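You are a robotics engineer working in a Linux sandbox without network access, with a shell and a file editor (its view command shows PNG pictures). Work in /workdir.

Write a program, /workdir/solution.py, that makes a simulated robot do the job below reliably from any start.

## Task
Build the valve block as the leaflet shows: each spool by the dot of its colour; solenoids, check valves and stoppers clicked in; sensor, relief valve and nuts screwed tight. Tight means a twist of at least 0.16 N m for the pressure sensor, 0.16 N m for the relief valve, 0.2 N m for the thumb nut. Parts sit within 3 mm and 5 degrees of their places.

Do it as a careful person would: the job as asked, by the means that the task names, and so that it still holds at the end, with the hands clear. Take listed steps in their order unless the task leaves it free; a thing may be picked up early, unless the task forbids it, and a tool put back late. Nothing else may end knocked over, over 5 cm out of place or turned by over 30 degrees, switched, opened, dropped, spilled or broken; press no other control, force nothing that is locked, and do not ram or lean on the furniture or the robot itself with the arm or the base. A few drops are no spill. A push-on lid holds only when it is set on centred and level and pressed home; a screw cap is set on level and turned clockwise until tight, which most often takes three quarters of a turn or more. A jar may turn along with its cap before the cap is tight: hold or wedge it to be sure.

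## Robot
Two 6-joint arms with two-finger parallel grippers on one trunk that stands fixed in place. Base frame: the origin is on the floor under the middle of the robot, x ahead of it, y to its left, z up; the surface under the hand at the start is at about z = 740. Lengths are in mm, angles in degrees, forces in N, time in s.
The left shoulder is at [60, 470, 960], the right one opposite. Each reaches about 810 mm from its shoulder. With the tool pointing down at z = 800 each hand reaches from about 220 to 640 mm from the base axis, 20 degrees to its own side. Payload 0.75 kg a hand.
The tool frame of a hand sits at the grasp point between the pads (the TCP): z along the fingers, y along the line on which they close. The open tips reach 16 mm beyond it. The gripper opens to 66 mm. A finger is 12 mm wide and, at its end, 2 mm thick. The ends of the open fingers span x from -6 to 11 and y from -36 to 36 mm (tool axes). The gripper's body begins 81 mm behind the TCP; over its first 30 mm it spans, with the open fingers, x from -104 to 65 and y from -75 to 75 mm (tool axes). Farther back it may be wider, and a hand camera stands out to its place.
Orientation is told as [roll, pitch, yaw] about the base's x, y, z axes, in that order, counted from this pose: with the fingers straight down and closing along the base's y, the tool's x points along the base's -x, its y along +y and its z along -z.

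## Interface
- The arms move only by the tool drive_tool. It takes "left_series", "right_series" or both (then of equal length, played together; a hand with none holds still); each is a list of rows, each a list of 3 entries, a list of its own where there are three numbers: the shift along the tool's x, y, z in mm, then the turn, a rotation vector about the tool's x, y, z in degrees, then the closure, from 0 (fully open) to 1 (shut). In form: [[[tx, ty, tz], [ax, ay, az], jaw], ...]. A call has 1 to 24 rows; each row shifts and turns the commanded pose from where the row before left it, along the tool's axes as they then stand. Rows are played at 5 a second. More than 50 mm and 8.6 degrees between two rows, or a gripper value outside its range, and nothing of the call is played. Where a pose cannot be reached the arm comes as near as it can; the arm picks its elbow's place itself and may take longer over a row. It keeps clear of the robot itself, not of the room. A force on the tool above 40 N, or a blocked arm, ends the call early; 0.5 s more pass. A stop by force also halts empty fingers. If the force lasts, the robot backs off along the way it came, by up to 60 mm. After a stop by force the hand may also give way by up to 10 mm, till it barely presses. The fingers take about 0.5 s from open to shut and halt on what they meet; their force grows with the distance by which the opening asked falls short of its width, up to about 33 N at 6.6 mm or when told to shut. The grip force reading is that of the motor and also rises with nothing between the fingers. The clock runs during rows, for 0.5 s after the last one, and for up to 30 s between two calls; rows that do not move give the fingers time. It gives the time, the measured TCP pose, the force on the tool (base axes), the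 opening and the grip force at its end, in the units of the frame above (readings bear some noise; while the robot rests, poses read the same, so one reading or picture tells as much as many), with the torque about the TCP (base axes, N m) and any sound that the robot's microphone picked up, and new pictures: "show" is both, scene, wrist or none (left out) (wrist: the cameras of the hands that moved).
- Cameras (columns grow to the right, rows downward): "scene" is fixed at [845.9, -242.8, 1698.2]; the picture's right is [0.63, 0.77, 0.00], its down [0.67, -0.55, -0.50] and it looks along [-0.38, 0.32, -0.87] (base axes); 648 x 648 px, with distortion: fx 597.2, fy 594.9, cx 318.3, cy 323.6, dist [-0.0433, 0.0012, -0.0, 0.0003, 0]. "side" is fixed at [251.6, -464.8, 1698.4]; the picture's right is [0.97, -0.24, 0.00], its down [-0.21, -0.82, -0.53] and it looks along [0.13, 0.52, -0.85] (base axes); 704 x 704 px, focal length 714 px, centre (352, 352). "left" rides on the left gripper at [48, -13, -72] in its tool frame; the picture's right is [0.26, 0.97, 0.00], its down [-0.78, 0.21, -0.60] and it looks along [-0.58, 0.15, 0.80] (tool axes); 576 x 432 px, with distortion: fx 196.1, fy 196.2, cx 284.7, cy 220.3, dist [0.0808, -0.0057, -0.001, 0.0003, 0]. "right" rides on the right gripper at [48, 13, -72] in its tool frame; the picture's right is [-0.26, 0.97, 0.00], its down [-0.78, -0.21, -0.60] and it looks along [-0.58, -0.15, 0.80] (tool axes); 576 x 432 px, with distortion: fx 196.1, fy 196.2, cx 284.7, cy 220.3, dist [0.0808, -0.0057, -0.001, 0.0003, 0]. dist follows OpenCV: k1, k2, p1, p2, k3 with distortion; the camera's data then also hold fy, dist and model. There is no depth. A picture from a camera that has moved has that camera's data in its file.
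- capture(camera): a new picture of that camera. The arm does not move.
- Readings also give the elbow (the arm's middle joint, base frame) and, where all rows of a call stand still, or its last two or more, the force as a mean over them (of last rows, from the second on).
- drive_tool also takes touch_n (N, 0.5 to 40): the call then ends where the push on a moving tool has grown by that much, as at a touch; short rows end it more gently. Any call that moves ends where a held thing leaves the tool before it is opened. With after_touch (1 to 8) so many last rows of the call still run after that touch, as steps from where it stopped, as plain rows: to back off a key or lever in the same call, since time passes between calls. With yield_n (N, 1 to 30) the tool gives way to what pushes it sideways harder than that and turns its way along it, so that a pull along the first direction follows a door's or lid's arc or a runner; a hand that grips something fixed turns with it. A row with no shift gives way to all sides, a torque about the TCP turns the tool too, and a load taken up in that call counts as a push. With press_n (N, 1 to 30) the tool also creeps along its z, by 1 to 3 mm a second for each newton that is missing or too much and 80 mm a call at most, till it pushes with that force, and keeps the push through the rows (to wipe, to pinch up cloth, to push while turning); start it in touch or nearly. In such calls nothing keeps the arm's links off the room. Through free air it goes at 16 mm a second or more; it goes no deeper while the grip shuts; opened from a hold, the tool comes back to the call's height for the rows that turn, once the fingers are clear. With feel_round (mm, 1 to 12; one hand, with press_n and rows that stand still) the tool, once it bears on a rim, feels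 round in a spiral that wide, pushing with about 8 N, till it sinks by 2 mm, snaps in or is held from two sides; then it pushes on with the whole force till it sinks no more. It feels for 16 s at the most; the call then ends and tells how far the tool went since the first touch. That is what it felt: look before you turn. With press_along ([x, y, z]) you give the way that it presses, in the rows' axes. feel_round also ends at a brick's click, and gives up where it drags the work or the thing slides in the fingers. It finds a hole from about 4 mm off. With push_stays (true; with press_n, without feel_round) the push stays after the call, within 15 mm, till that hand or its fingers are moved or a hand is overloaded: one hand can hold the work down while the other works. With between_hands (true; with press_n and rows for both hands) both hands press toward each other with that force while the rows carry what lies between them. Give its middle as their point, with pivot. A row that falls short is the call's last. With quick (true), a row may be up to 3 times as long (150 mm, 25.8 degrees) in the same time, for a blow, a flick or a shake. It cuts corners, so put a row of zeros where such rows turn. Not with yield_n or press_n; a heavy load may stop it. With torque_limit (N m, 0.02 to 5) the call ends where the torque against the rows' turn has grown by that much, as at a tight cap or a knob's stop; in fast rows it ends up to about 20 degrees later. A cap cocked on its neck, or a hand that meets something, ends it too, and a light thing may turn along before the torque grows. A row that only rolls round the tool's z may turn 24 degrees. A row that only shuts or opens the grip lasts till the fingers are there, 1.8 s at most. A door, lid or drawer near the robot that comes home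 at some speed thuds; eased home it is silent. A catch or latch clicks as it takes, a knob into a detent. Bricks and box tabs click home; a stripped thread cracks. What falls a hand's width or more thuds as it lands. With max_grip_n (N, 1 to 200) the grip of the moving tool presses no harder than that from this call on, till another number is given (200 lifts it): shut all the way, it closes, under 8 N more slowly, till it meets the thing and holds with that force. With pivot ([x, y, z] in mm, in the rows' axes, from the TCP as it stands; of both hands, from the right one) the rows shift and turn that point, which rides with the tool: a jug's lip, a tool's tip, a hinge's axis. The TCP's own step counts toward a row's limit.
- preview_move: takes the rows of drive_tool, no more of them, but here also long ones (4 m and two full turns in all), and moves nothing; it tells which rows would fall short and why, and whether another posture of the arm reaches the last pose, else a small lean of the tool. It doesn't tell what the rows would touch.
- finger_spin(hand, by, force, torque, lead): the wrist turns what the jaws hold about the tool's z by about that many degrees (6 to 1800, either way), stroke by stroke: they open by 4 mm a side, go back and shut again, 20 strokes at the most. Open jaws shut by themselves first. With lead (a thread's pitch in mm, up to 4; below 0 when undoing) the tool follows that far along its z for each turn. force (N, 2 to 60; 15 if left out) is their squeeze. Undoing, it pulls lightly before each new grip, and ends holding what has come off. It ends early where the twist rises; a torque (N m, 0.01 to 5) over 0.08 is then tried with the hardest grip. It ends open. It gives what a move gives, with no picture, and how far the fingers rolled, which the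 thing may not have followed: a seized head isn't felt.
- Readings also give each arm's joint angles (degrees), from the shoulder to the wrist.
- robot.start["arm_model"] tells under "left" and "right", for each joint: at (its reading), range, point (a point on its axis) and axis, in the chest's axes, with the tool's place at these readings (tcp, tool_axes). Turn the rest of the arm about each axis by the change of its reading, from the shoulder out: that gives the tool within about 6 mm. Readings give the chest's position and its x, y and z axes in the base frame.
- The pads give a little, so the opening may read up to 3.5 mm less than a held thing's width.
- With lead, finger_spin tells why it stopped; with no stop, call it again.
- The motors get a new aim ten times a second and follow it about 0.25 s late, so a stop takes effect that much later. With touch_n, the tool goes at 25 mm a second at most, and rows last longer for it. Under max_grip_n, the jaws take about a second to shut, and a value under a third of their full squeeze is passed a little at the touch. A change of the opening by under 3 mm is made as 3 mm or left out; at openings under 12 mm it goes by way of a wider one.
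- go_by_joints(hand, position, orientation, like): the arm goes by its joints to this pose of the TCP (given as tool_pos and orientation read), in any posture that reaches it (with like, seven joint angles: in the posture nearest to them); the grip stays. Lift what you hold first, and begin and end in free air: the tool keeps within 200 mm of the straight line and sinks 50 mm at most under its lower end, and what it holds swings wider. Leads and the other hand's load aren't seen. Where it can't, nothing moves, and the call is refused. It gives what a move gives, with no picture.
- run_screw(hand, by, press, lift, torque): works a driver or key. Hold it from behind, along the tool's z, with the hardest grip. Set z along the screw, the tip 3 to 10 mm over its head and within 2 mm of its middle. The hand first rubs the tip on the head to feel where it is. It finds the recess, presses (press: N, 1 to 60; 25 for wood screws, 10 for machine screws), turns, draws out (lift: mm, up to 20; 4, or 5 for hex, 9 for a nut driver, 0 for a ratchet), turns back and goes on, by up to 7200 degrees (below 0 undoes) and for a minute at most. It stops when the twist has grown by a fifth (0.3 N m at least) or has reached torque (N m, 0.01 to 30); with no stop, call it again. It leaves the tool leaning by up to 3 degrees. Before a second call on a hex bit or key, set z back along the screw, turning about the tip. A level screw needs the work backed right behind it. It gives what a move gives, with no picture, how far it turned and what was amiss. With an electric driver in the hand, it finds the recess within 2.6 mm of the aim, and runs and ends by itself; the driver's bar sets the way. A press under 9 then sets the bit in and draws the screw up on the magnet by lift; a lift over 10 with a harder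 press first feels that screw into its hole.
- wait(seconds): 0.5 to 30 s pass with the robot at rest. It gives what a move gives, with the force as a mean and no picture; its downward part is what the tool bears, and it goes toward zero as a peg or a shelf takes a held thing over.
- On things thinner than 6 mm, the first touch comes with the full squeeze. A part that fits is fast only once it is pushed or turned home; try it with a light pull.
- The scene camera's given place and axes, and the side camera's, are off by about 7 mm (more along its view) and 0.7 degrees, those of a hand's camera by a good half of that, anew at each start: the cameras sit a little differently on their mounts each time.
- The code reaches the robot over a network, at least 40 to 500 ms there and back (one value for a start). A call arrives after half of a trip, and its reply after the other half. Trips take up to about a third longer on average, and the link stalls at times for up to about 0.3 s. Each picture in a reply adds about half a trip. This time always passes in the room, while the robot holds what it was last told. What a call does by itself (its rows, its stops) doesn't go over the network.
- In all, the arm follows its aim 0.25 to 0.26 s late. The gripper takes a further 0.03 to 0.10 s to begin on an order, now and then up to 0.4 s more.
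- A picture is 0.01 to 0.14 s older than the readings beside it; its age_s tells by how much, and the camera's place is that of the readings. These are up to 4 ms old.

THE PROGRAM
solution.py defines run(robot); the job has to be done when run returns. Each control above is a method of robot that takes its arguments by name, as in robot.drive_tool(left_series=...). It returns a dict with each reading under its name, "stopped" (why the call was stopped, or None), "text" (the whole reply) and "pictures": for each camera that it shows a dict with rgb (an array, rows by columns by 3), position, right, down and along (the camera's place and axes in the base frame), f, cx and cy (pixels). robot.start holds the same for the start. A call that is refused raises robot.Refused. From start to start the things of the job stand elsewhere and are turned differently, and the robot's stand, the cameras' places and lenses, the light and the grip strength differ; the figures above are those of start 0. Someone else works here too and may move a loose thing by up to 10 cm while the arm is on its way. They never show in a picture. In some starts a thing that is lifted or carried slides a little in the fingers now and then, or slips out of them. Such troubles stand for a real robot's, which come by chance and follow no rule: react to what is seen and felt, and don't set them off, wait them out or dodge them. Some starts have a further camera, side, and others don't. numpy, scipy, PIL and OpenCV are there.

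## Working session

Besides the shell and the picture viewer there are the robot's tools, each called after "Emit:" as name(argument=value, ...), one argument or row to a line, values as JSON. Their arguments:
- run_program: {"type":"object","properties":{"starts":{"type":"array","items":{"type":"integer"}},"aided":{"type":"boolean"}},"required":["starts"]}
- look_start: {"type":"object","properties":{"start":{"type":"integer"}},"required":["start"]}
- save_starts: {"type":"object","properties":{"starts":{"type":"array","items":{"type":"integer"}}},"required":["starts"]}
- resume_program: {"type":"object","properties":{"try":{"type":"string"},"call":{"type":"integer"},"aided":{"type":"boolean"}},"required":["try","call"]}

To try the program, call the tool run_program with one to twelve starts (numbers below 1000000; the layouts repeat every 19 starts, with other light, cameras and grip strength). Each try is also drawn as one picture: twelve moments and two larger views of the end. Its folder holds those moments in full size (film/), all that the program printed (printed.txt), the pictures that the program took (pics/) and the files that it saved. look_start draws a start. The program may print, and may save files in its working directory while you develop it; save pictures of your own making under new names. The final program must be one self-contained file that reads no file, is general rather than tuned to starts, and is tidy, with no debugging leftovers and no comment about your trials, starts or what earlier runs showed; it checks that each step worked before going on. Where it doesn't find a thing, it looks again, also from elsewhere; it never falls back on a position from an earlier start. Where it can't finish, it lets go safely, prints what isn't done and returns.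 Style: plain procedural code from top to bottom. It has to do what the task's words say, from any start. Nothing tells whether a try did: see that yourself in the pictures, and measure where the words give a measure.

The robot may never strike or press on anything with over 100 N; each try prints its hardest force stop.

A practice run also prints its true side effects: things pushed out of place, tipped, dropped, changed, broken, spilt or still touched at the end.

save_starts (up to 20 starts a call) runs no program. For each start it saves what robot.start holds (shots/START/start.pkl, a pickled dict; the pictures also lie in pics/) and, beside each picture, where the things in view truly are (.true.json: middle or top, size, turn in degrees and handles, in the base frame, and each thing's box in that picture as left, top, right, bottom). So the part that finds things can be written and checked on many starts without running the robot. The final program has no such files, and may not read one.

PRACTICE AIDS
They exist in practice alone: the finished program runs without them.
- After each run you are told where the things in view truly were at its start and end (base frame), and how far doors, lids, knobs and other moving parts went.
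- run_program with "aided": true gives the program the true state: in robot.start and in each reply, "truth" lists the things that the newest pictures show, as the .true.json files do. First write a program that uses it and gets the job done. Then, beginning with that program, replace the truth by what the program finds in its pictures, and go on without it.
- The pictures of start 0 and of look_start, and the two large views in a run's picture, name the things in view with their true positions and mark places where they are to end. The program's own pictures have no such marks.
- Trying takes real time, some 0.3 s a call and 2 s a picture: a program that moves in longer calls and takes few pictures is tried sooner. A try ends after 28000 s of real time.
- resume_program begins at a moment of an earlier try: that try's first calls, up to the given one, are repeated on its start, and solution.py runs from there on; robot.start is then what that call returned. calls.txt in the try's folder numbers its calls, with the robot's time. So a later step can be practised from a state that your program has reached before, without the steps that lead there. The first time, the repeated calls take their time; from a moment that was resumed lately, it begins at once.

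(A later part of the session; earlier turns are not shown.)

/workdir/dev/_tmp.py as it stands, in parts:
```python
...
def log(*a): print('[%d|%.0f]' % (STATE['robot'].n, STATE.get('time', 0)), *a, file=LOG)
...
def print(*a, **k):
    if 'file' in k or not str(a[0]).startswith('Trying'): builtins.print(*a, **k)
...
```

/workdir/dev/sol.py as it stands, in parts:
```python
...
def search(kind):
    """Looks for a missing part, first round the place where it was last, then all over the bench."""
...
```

```bash
cd /workdir; tail -15 runs/022_start15/log.txt | cut -c1-160; cat > tr.py <<'E'
import sys,re,collections
run=sys.argv[1]
import glob
for d in sorted(glob.glob(f'runs/{run}_start*'),key=lambda d:int(d.split('start')[1])):
    L=open(d+'/log.txt').read().split('\n'); c=collections.Counter(l.split('TROUBLE ')[1][:44] for l in L if 'TROUBLE' in l)
    n=lambda k: sum(1 for l in L if re.search(r'\] +'+k,l))
    print(d.split('start')[1],'take',n('take_up'),'feel',n('feel_for'),'press',n('press_home'),'search',n('search'),'insp',n('inspect'),'push',n('push_aside'),'back',n('take_back'),[int(float(l.split()[-2])) for l in L if 'TURNED' in l],dict(c))
E
python3 tr.py 022
```

```text
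Thread 0x00007f83def55780 (most recent call first):
  File "solution.py", line 364 in clearance
  File "solution.py", line 397 in arm_clearance
  File "solution.py", line 1445 in tool_cost
  File "solution.py", line 1473 in grasp_costs
  File "solution.py", line 1576 in plan_move
  File "solution.py", line 2083 in clear_hands
  File "solution.py", line 2343 in do_step
  File "solution.py", line 2441 in g
  File "solution.py", line 2376 in run
  File "solution.py", line 2405 in run
  File "<frozen runpy>", line 88 in _run_code
  File "<frozen runpy>", line 203 in _run_module_as_main
1 take 23 feel 2 press 4 search 2 insp 0 push 0 back 1 [2190, 2235, 1087, 1087] {'the strap did not go in': 1, 'the stopper is not in its seat': 1}
3 take 34 feel 8 press 2 search 4 insp 2 push 1 back 1 [2407, 2205, 1095, 1072] {'the arm was stopped on its way: stopped in r': 2, 'the solenoid is not in its seat': 1, 'the solenoid did not go in': 4, "the stopper can't be got at": 1, 'the stopper did not go in': 1}
4 take 29 feel 2 press 0 search 2 insp 0 push 0 back 0 [2182, 2190, 1087, 1087] {'the red spool slipped in the fingers': 1, 'the fingers missed the check valve': 6}
5 take 25 feel 0 press 2 search 2 insp 0 push 0 back 0 [2212, 2190, 1080, 1102] {}
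7 take 14 feel 1 press 1 search 2 insp 14 push 1 back 0 [] {'the blue spool did not go in': 1, 'the arm was stopped on its way: stopped in r': 1, 'the fingers missed the blue spool': 2, 'the fingers did not get down beside the sole': 1, "the solenoid can't be got at": 13}
8 take 16 feel 1 press 0 search 20 insp 0 push 0 back 0 [2362] {'the fingers did not get down beside the sole': 4}
9 take 26 feel 4 press 2 search 3 insp 0 push 0 back 0 [2197, 2205, 1087, 1087] {'the blue spool did not go in': 1, 'the arm was stopped on its way: stopped in r': 1, 'the relief valve slipped in the fingers': 1, 'the stopper did not go in': 1}
10 take 27 feel 2 press 2 search 2 insp 0 push 0 back 0 [2220, 2197, 1087, 1087] {'the relief valve slipped in the fingers': 1}
11 take 13 feel 1 press 1 search 2 insp 24 push 0 back 0 [2272, 2190] {'the blue spool did not go in': 1}
14 take 3 feel 1 press 0 search 22 insp 0 push 0 back 0 [] {'the arm was stopped on its way: stopped in r': 4}
15 take 6 feel 0 press 0 search 0 insp 0 push 0 back 0 [] {'the solenoid slipped in the fingers': 1, 'the way leads out of reach': 22}
17 take 20 feel 0 press 1 search 0 insp 11 push 0 back 0 [2205, 2415, 1080, 1087] {"the check valve can't be got at": 9}
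```

```bash
cd /workdir && wc -l src/*.py && cat src/00_head.py src/10_geometry.py src/15_world.py
```

```text
   112 src/00_head.py
   151 src/10_geometry.py
   137 src/15_world.py
   191 src/20_motion.py
   250 src/30_fixtures.py
   118 src/35_bench.py
   401 src/40_parts.py
   270 src/50_plan.py
   311 src/55_looking.py
   309 src/60_handling.py
   130 src/70_main.py
  2380 total
"""Builds the valve block."""
from itertools import product

import cv2
import numpy as np
from scipy import ndimage
from scipy.spatial.transform import Rotation

cv2.setNumThreads(1)

# ---------------------------------------------------------------- the robot

UP = np.array([0.0, 0.0, 1.0])
SIDE = {"left": 1, "right": -1}
UPPER_ARM = np.array([59.55, 0.0, 300.0])
FOREARM = 300.0
HAND_LENGTH = 200.0
FLANGE = np.array([[0.0, 0, 1], [0, 1, 0], [-1, 0, 0]])
TOOL_DOWN = np.diag([-1.0, 1, -1])
JOINT_LOW = np.array([-100.0, -70, 16, -125, 8, -168])
JOINT_HIGH = np.array([100.0, 69.3, 165, 125, 122, 168])
# Degrees by which each joint sags for each metre of lever of the elbow, the wrist and the hand, and by which friction holds it back.
SAG = np.array([[0, 0, 0], [0.97, 2.01, 1.0], [0, 2.09, 0.15], [0, 0, 2.5], [0, 0, 1.75], [0, 0, 0]])
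FRICTION = np.array([0.32, 0.15, 0.41, 0.18, 0.15, 0.29])
SAG_FRICTION = np.array([0, 0.48, 0, 0, 0, 0])
COMPLIANCE = np.array([0.29, 0.27, 0.29, 0.57, 0.57, 2.5])  # degrees per N m
STAND_FRONT, STAND_TOP, SHOULDER_RADIUS = 180.0, 850.0, 122.0
GRIP_POINT = np.array([3.0, 0.0, 9.0])
FINGERTIP = np.array([3.75, 0.0, 16.0])
FULL_OPENING = 66.0
MOUNT_PLACE = {"left": np.array([48.4, -12.9, -71.8]), "right": np.array([48.4, 12.9, -72.2])}
MOUNT_AXES = {hand: np.array([[0.2562 * s, -0.7759, -0.5766], [0.9666, 0.2053 * s, 0.1532 * s], [0.0, -0.5965, 0.8026]])
              for hand, s in SIDE.items()}
# A finger's cross sections along the tool's z: z, least x, greatest x, thickness.
FINGER = np.array([[-75, -30, 28, 28], [-50, -28, 28, 26], [-25, -17.5, 20.5, 20], [0, -7, 13, 9], [16, -1, 8.5, 2]], float)
# Boxes of the gripper's body in the tool frame; the second is the camera of the right hand.
BODY = (((-24, -75, -111), (24, 75, -81)), ((36, -4, -111), (65, 30, -81)), ((-104, -20, -142), (-30, 20, -95)),
        ((-36, -36, -235), (36, 36, -111)))

# ---------------------------------------------------------------- the fixtures

TABLE_Z = 740.0
BORE_X, DOT_X, PORT_X = 22.0, 2.0, -28.0
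BORE_Y = (66.0, 22.0, -22.0, -66.0)
STUD_Y = (96.0, -96.0)
# Round marks on the top face of each fixture: x, y and radius, from the middle of that face.
FIXTURES = {
    "block": {"top": 57.0, "half": (48.0, 110.0), "marks": np.array(
        [(DOT_X, y, 4.9) for y in BORE_Y] + [(BORE_X, y, 11.95) for y in BORE_Y]
        + [(PORT_X, y, r) for y, r in ((90, 9.6), (54, 6.1), (18, 8.75), (-18, 8.75), (-54, 6.1), (-90, 7.45))])},
    "long tray": {"top": 17.0, "likely": (45, -280, 0), "half": (58.0, 120.0), "marks": np.array(
        [(-32, y, r) for y, r in ((100, 9.5), (50, 6.1), (0, 6.4), (-50, 8.4), (-100, 8.3))] + [(30, 90, 9.4)], float)},
    "short tray": {"top": 17.0, "likely": (45, 275, 0), "half": (58.0, 110.0), "marks": np.array(
        [(-30, y, 8.35) for y in (87, 29, -29, -87)] + [(30, y, 11.6) for y in (87, 29, -29, -87)], float)},
}
PLATE_HALF, PLATE_TOP = (65.0, 150.0), 12.0
STUD_SHOULDER, STUD_HEIGHT = 39.5, 62.0
LEAFLET_HALF, LEAFLET_LEAN, LEAFLET_HEIGHT, LEAFLET_DEPTH = 211.0, 152.0, 264.0, 190.0

# ---------------------------------------------------------------- the parts

# Colours after white balance: middle and spread of log(R/G) and of log(B/G), range of the log brightness.
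MAT_RGB = np.array([88.0, 112.0, 104.0])
COLOURS = {
    "mat": (-0.22, 0.045, -0.07, 0.035, 3.9, 5.2), "tray": (0.02, 0.04, -0.07, 0.045, 3.9, 5.6),
    "steel": (-0.04, 0.07, -0.01, 0.04, 4.1, 5.7), "black": (-0.01, 0.06, 0.0, 0.045, 2.5, 4.4),
    "blue": (-0.42, 0.14, 0.6, 0.16, 4.2, 5.6), "red": (0.9, 0.25, 0.04, 0.08, 4.6, 5.5),
    "plum": (0.8, 0.25, 0.04, 0.08, 4.0, 5.2), "orange": (0.55, 0.09, -0.6, 0.17, 4.7, 5.6),
    "brass": (0.11, 0.11, -0.6, 0.25, 4.25, 5.6), "yellow": (0.14, 0.07, -1.0, 0.3, 4.5, 5.6),
    "hole": (0.6, 0.5, -0.3, 0.35, 2.5, 4.1), "dark plum": (1.05, 0.3, 0.04, 0.08, 3.0, 4.2),
}
CLASSES = tuple(COLOURS)
# Each part is a stack of cylinders from its lower end up: (height of the cylinder's top, radius, colour).
# The holes are the radii of the openings in its lower and upper end.
SPOOL = ((9, 8, "steel"), (16, 4.5, "steel"), (26, 8, "steel"), (34, 4.5, "steel"))
SHAPES = {
    "red spool": {"stack": SPOOL + ((48, 6.5, "red"),), "holes": (0, 0)},
    "blue spool": {"stack": SPOOL + ((48, 6.5, "blue"),), "holes": (0, 0)},
    "solenoid": {"stack": ((7, 11.5, "brass"), (12, 14, "brass"), (49, 14, "black"), (64, 8, "orange")), "holes": (7, 0)},
    "strap": {"stack": ((216, 15, "blue"),), "holes": (0, 0)},
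    "nut": {"stack": ((9, 8.5, "brass"), (12, 11, "brass"), (26, 13, "brass")), "holes": (4.5, 4.5)},
    "strainer": {"stack": ((2.5, 8, "brass"), (21, 7.5, "steel"), (25, 9, "yellow"), (47, 4.5, "yellow")), "holes": (0, 0)},
    "sensor": {"stack": ((8, 8, "steel"), (17, 12.5, "steel"), (26, 11.5, "steel"), (47, 12, "black"), (54, 6.5, "black")),
               "holes": (5, 0)},
    "relief valve": {"stack": ((20, 6, "steel"), (29, 10, "brass"), (41, 7, "brass"), (58, 13.5, "blue")), "holes": (0, 0)},
    "check valve": {"stack": ((18, 5.2, "steel"), (30, 8.3, "brass")), "holes": (0, 0)},
    "stopper": {"stack": ((9.5, 7.8, "plum"), (11.3, 10.4, "plum"), (22, 7.5, "plum")), "holes": (0, 5.6)},
}
STRAP_THICKNESS = 8.0
STRAP_HOLES = [(y, 8.8) for y in BORE_Y] + [(y, 4.7) for y in STUD_Y]
COUNTS = {"red spool": 2, "blue spool": 2, "solenoid": 4, "strap": 1, "nut": 2, "strainer": 1, "sensor": 1,
          "relief valve": 1, "check valve": 2, "stopper": 2}
# Where a part is gripped: its depth along the tool's z, then the heights over its lower end, the usual one first.
GRIPS = {"red spool": (9.5, 41.5, 21, 6), "blue spool": (9.5, 41.5, 21, 6), "solenoid": (5, 38, 20, 58), "strap": (9, 108, 84, 132, 46, 170),
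         "nut": (7, 20, 15), "strainer": (9, 40, 14), "sensor": (6, 39, 18), "relief valve": (6, 50, 25, 10),
         "check valve": (9.5, 26, 20, 8), "stopper": (11, 18.5, 5)}
# How a part goes in, by the height of its lower end over the block's top:
# where it meets its hole, where it is let go, and where it ends.
FITS = {"red spool": (0, -28, -37), "blue spool": (0, -28, -37), "solenoid": (11, -9, -9), "strap": (62, 41, 40),
        "nut": (62, 57, 47.5), "strainer": (0, -24, -36.5), "sensor": (10, -3, -8), "relief valve": (0, -15.5, -20),
        "check valve": (0, -18, -18), "stopper": (0, -10, -10)}
# The height of a second edge on which a part may catch.
INNER_EDGES = {"red spool": -9, "blue spool": -9, "solenoid": 0, "strap": 55, "strainer": -15, "sensor": 0}
CLICKING = ("solenoid", "check valve", "stopper")
# The degrees by which a threaded part is turned, and the height at which its thread takes.
THREADS = {"nut": (2130, 55), "sensor": (1080, -3.5), "relief valve": (1060, -15.5)}
TIGHTENING_TORQUE = 0.27

ARM = {}
STATE = {}


# ---------------------------------------------------------------- geometry

def unit(v):
    v = np.asarray(v, float)
    return v / np.maximum(np.linalg.norm(v, axis=-1, keepdims=True), 1e-12)


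def about(axis, degrees):
    """Rotation matrices about the coordinate axis 0, 1 or 2."""
    a = np.radians(np.asarray(degrees, float))
    i, j = (axis + 1) % 3, (axis + 2) % 3
    m = np.zeros(a.shape + (3, 3))
    m[..., axis, axis] = 1
    m[..., i, i] = m[..., j, j] = np.cos(a)
    m[..., j, i] = np.sin(a)
    m[..., i, j] = -np.sin(a)
    return m


def turn(vector):
    """Rotation matrices of rotation vectors in degrees."""
    return Rotation.from_rotvec(np.array(vector, float), degrees=True).as_matrix()


def turn_vector(matrix):
    return Rotation.from_matrix(matrix).as_rotvec(degrees=True)


def back(matrix):
    return np.swapaxes(matrix, -1, -2)


def apply(matrix, vector):
    return (matrix @ np.asarray(vector, float)[..., None])[..., 0]


def cross(a, b):
    return a[..., [1, 2, 0]] * b[..., [2, 0, 1]] - a[..., [2, 0, 1]] * b[..., [1, 2, 0]]


def square_to(axis):
    """Two unit vectors square to an axis and to each other."""
    u = unit(cross(axis, UP if abs(axis[2]) < 0.9 else np.array([1.0, 0, 0])))
    return u, cross(axis, u)


def angle_between(a, b):
    return np.degrees(np.arccos(np.clip(np.sum(unit(a) * unit(b), -1), -1, 1)))


def tool_axes(yaw, pitch=0.0):
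    return about(2, yaw) @ about(1, pitch) @ TOOL_DOWN


# ---------------------------------------------------------------- arm kinematics

def arm_points(hand, q):
    """Elbow, wrist, TCP and tool axes at the joint angles q (any number of postures)."""
    q = np.asarray(q, float)
    s = -SIDE[hand]
    m = about(2, s * q[..., 0]) @ about(1, q[..., 1])
    elbow = STATE["shoulder"][hand] + m @ UPPER_ARM
    m = m @ about(1, q[..., 2] - 90)
    wrist = elbow + m[..., 0] * FOREARM
    m = m @ about(0, s * q[..., 3]) @ about(1, q[..., 4]) @ about(0, s * q[..., 5])
    return elbow, wrist, wrist + m[..., 0] * HAND_LENGTH, m @ FLANGE


def tool_pose(hand, q):
    return arm_points(hand, q)[2:]


def posture(hand, p, axes):
    """Joint angles that give a tool pose, NaN where it lies out of reach."""
    s = -SIDE[hand]
    w = p - HAND_LENGTH * axes[..., 2] - STATE["shoulder"][hand]
    swing = np.degrees(np.arctan2(w[..., 1], w[..., 0]))
    out, up = np.hypot(w[..., 0], w[..., 1]), w[..., 2]
    far, upper = np.hypot(out, up), np.linalg.norm(UPPER_ARM)
    cosine = (upper ** 2 + far ** 2 - FOREARM ** 2) / (2 * upper * far)
    lean = np.arctan2(out, up) - np.arccos(np.where(np.abs(cosine) <= 1, cosine, np.nan))
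    droop = np.degrees(np.arctan2(upper * np.cos(lean) - up, out - upper * np.sin(lean)))
    shoulder = np.degrees(lean - np.arctan2(UPPER_ARM[0], UPPER_ARM[2]))
    m = back(about(2, swing) @ about(1, droop)) @ axes @ FLANGE.T
    return np.stack([s * swing, shoulder, droop - shoulder + 90,
                     s * np.degrees(np.arctan2(m[..., 1, 0], -m[..., 2, 0])),
                     np.degrees(np.arccos(np.clip(m[..., 0, 0], -1, 1))),
                     s * np.degrees(np.arctan2(m[..., 0, 1], m[..., 0, 2]))], -1)


def slack(hand, q):
    """Degrees left to the nearest limit of the usable joint range; negative outside of it."""
    read = q - ARM[hand]["error"][:6]
    room = np.minimum(np.minimum(read, q) - JOINT_LOW, JOINT_HIGH - read).min(-1)
    return np.where(np.isnan(room), -999.0, room)


def camera_pose(hand, read, error):
    """Where a hand's camera truly is, given joint readings and the arm's error terms."""
    p, axes = tool_pose(hand, read + error[..., :6])
    return (p + apply(axes, MOUNT_PLACE[hand] + error[..., 6:9]),
            axes @ turn(error[..., 9:12]) @ MOUNT_AXES[hand])


# ---------------------------------------------------------------- cameras

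def pixels(view, c):
    """Pixel of points given in the camera's own axes."""
    depth = np.maximum(np.maximum(c[..., 2], 1e-3), 0.33 * (np.abs(c[..., 0]) + np.abs(c[..., 1])))
    x, y = c[..., 0] / depth, c[..., 1] / depth
    r = x * x + y * y
    k1, k2, p1, p2 = view["dist"][:4].tolist()
    gain = 1 + (k1 + k2 * r) * r + 2 * (p1 * y + p2 * x)
    return np.stack([x * gain + p2 * r, y * gain + p1 * r], -1) * view["f"] + view["centre"]


def project(view, points):
    return pixels(view, (points - view["p"]) @ view["axes"])


def rays(view, uv):
    """Unit directions in the base frame of the lines of sight through pixels."""
    wanted = (np.asarray(uv, float) - view["centre"]) / view["f"]
    c = np.concatenate([wanted, np.ones(wanted.shape[:-1] + (1,))], -1)
    for _ in range(7):
        miss = (pixels(view, c) - view["centre"]) / view["f"] - wanted
        c[..., :2] -= miss / (1 + 2 * view["dist"][0] * (c[..., :2] ** 2).sum(-1, keepdims=True))
    return unit(c) @ view["axes"].T


def on_level(view, uv, z):
    """Where the lines of sight through pixels meet the height z."""
    d = rays(view, uv)
    return view["p"] + d * ((z - view["p"][2]) / np.minimum(d[..., 2], -1e-3))[..., None]


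def sample(image, uv, border=0):
    """Interpolated values of an image at any array of pixels."""
    count = uv.size // 2
    grid = np.zeros((count // 1024 + 1, 1024, 2), np.float32)
    grid.reshape(-1, 2)[:count] = uv.reshape(-1, 2)
    values = cv2.remap(image, grid, None, cv2.INTER_LINEAR, borderValue=(border,) * 4)
    return values.reshape((-1,) + image.shape[2:])[:count].reshape(uv.shape[:-1] + image.shape[2:])


def in_picture(view, uv, margin=0):
    height, width = view["rgb"].shape[:2]
    return ((uv[..., 0] >= margin) & (uv[..., 0] <= width - 1 - margin)
            & (uv[..., 1] >= margin) & (uv[..., 1] <= height - 1 - margin))


# ---------------------------------------------------------------- what is in the way

CELL = 2.0
CORNER = np.array([60.0, -1000.0])
CELLS = (460, 1000)
MARGINS = (0.0, 1.5, 3.0, 5.0, 8.0, 12.0, 18.0)


def on_fixture(name, points):
    """Base-frame places of points given from the middle of a fixture's top face."""
    pose = STATE["fixture"][name]
    return pose[:3] + np.asarray(points, float) @ about(2, pose[3]).T


def ring(count):
    a = np.arange(count) * 2 * np.pi / count
    return np.stack([np.cos(a), np.sin(a), 0 * a], 1)


def fixed_boxes():
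    """The fixtures as boxes on the table: pose of the top face's middle, half sizes, colour."""
    block = STATE["fixture"]["block"]
    boxes = [(np.array([block[0], block[1], TABLE_Z + PLATE_TOP, block[3]]), PLATE_HALF, "black")]
    boxes += [(pose, FIXTURES[name]["half"], "steel" if name == "block" else "tray") for name, pose in STATE["fixture"].items()]
    for y in STUD_Y:
        for height, radius in ((STUD_SHOULDER, 6.5), (STUD_HEIGHT, 3.7)):
            boxes.append((np.append(on_fixture("block", [BORE_X, y, height]), block[3]), (radius, radius), "steel"))
    if "rest" in STATE:
        rest = STATE["rest"]
        boxes.append((rest + [0, 0, -9, 0], (21.0, 66.0), "tray"))
        for y in (43, -43):
            boxes.append((rest + np.append(about(2, rest[3]) @ [0, y, 0], 0), (21.0, 5.0), "tray"))
    return boxes


def patch(centre, reach):
    """The cells of the height map round a place, as slices, with their middles."""
    low = np.clip(((centre[:2] - reach - CORNER) / CELL).astype(int), 0, CELLS)
    high = np.clip(((centre[:2] + reach - CORNER) / CELL).astype(int) + 2, 0, CELLS)
    cells = np.stack(np.meshgrid(np.arange(low[0], high[0]), np.arange(low[1], high[1]), indexing="ij"), -1)
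    return (slice(low[0], high[0]), slice(low[1], high[1])), CORNER + cells * CELL


def height_map():
    heights = np.full(CELLS, TABLE_Z, np.float32)
    for pose, half, _ in fixed_boxes():
        cells, xy = patch(pose, np.hypot(*half))
        inside = (np.abs((xy - pose[:2]) @ about(2, pose[3])[:2, :2]) <= half).all(-1)
        heights[cells] = np.maximum(heights[cells], np.where(inside, pose[2], 0))
    heights[:int((STAND_FRONT - CORNER[0]) / CELL)] = STAND_TOP
    for shoulder in STATE["shoulder"].values():
        cells, xy = patch(shoulder, SHOULDER_RADIUS)
        heights[cells] = np.where(np.linalg.norm(xy - shoulder[:2], axis=-1) < SHOULDER_RADIUS, shoulder[2] + 40, heights[cells])
    leaflet = STATE.get("leaflet")
    if leaflet is None:
        behind = CORNER[0] + np.arange(CELLS[0]) * CELL - STATE["fixture"]["block"][0] - 140
        return np.maximum(heights, TABLE_Z + np.clip(behind * LEAFLET_HEIGHT / LEAFLET_LEAN, 0, LEAFLET_HEIGHT)[:, None])
    cells, xy = patch(leaflet, 320)
    local = (xy - leaflet[:2]) @ about(2, leaflet[2])[:2, :2]
    inside = (np.abs(local[..., 1]) < LEAFLET_HALF + 6) & (local[..., 0] < LEAFLET_DEPTH + 6)
    slope = np.clip((local[..., 0] + 6) * LEAFLET_HEIGHT / LEAFLET_LEAN, 0, LEAFLET_HEIGHT)
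    heights[cells] = np.maximum(heights[cells], TABLE_Z + slope * inside)
    return heights


def obstacles(*without, further=()):
    """The grown height maps of the fixtures, of all parts but some, and of some further ones."""
    heights = STATE["heights"].copy()
    for part in but(STATE["loose"] + STATE["fitted"], *without) + list(further):
        cells, xy = patch(part["p"], half_length(part["kind"]) + 12)
        above = np.concatenate([xy, np.full(xy.shape[:2] + (1,), 1000.0)], -1)
        heights[cells] = np.maximum(heights[cells], 1000 - cast(part, above, -UP + 0 * above)[0])
    return grown(heights)


def height_at(heights, points):
    """The values of a map at the cells under some points."""
    row, column = (((points[..., k] - CORNER[k]) / CELL + 0.5).astype(np.int32) for k in (0, 1))
    return heights.reshape((-1,) + heights.shape[2:]).take(row * CELLS[1] + column, 0, mode="clip")


def in_sight(heights, points, eye):
    """Tells for each point whether the line to an eye passes over everything in a height map."""
    way = unit(eye - points)
    line = points[..., None, :] + way[..., None, :] * np.geomspace(8, 400, 24)[:, None]
    return ((line[..., 2] > height_at(heights, line)) | (line[..., 2] > eye[..., 2:])).all(-1)


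def grown(heights):
    """The height map grown by each of the margins."""
    maps = []
    for margin in MARGINS:
        cells = int(round(margin / CELL + 0.1))
        disc = cv2.getStructuringElement(cv2.MORPH_ELLIPSE, (2 * cells + 1,) * 2)
        maps.append(cv2.dilate(heights.astype(np.float32), disc) + np.float32(0.5 * margin))
    return np.stack(maps, -1)


def clearance(maps, points):
    """The margin that each set of points keeps from everything in the maps; negative in a collision."""
    clear = (points[..., 2, None] > height_at(maps, points)).all(-2).sum(-1)
    return np.array((-1.0,) + MARGINS)[clear]


def finger_points(opening):
    """Points on both fingers in the tool frame."""
    points = []
    for z in (16, 12, 8, 4, 0, -6, -12, -18, -25, -33, -42, -52, -63, -75):
        low, high, thick = (np.interp(z, FINGER[:, 0], FINGER[:, k]) for k in (1, 2, 3))
        middle = (low + high) / 2
        outer = [(middle + (x - middle) * 0.8, thick) for x in (low, middle, high)]
        points += [(x, opening / 2 + y, z) for x, y in [(low, 0), (high, 0)] + outer]
    return np.array([np.array(points) * [1, side, 1] for side in (1, -1)])


def body_points(hand):
    if "body" not in ARM[hand]:
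        points = []
        for low, high in BODY:
            axes = [np.linspace(a, b, int((b - a) / 19) + 2) for a, b in zip(low, high)]
            grid = np.stack(np.meshgrid(*axes), -1).reshape(-1, 3)
            points.append(grid[((grid == low) | (grid == high)).any(1)])
        ARM[hand]["body"] = np.concatenate(points) * [1, -SIDE[hand], 1]
    return ARM[hand]["body"]


def arm_clearance(hand, maps, q, extra):
    """Clearance of the gripper's body, the forearm and further points in the tool frame, at many postures."""
    tool, rooms = np.concatenate([body_points(hand), extra.reshape(-1, 3)]).astype(np.float32), []
    for some in np.array_split(q, len(q) // 200 + 1):
        elbow, wrist, p, axes = (a.astype(np.float32) for a in arm_points(hand, some))
        forearm = wrist[:, None] + (elbow - wrist)[:, None] * np.linspace(0, 1, 9, dtype=np.float32)[:, None]
        forearm = (forearm[:, :, None] + (ring(4) * 30 - UP * 35).astype(np.float32)).reshape(len(some), 36, 3)
        rooms.append(clearance(maps, np.concatenate([p[:, None] + tool @ back(axes), forearm], 1)))
    return np.concatenate(rooms)
```

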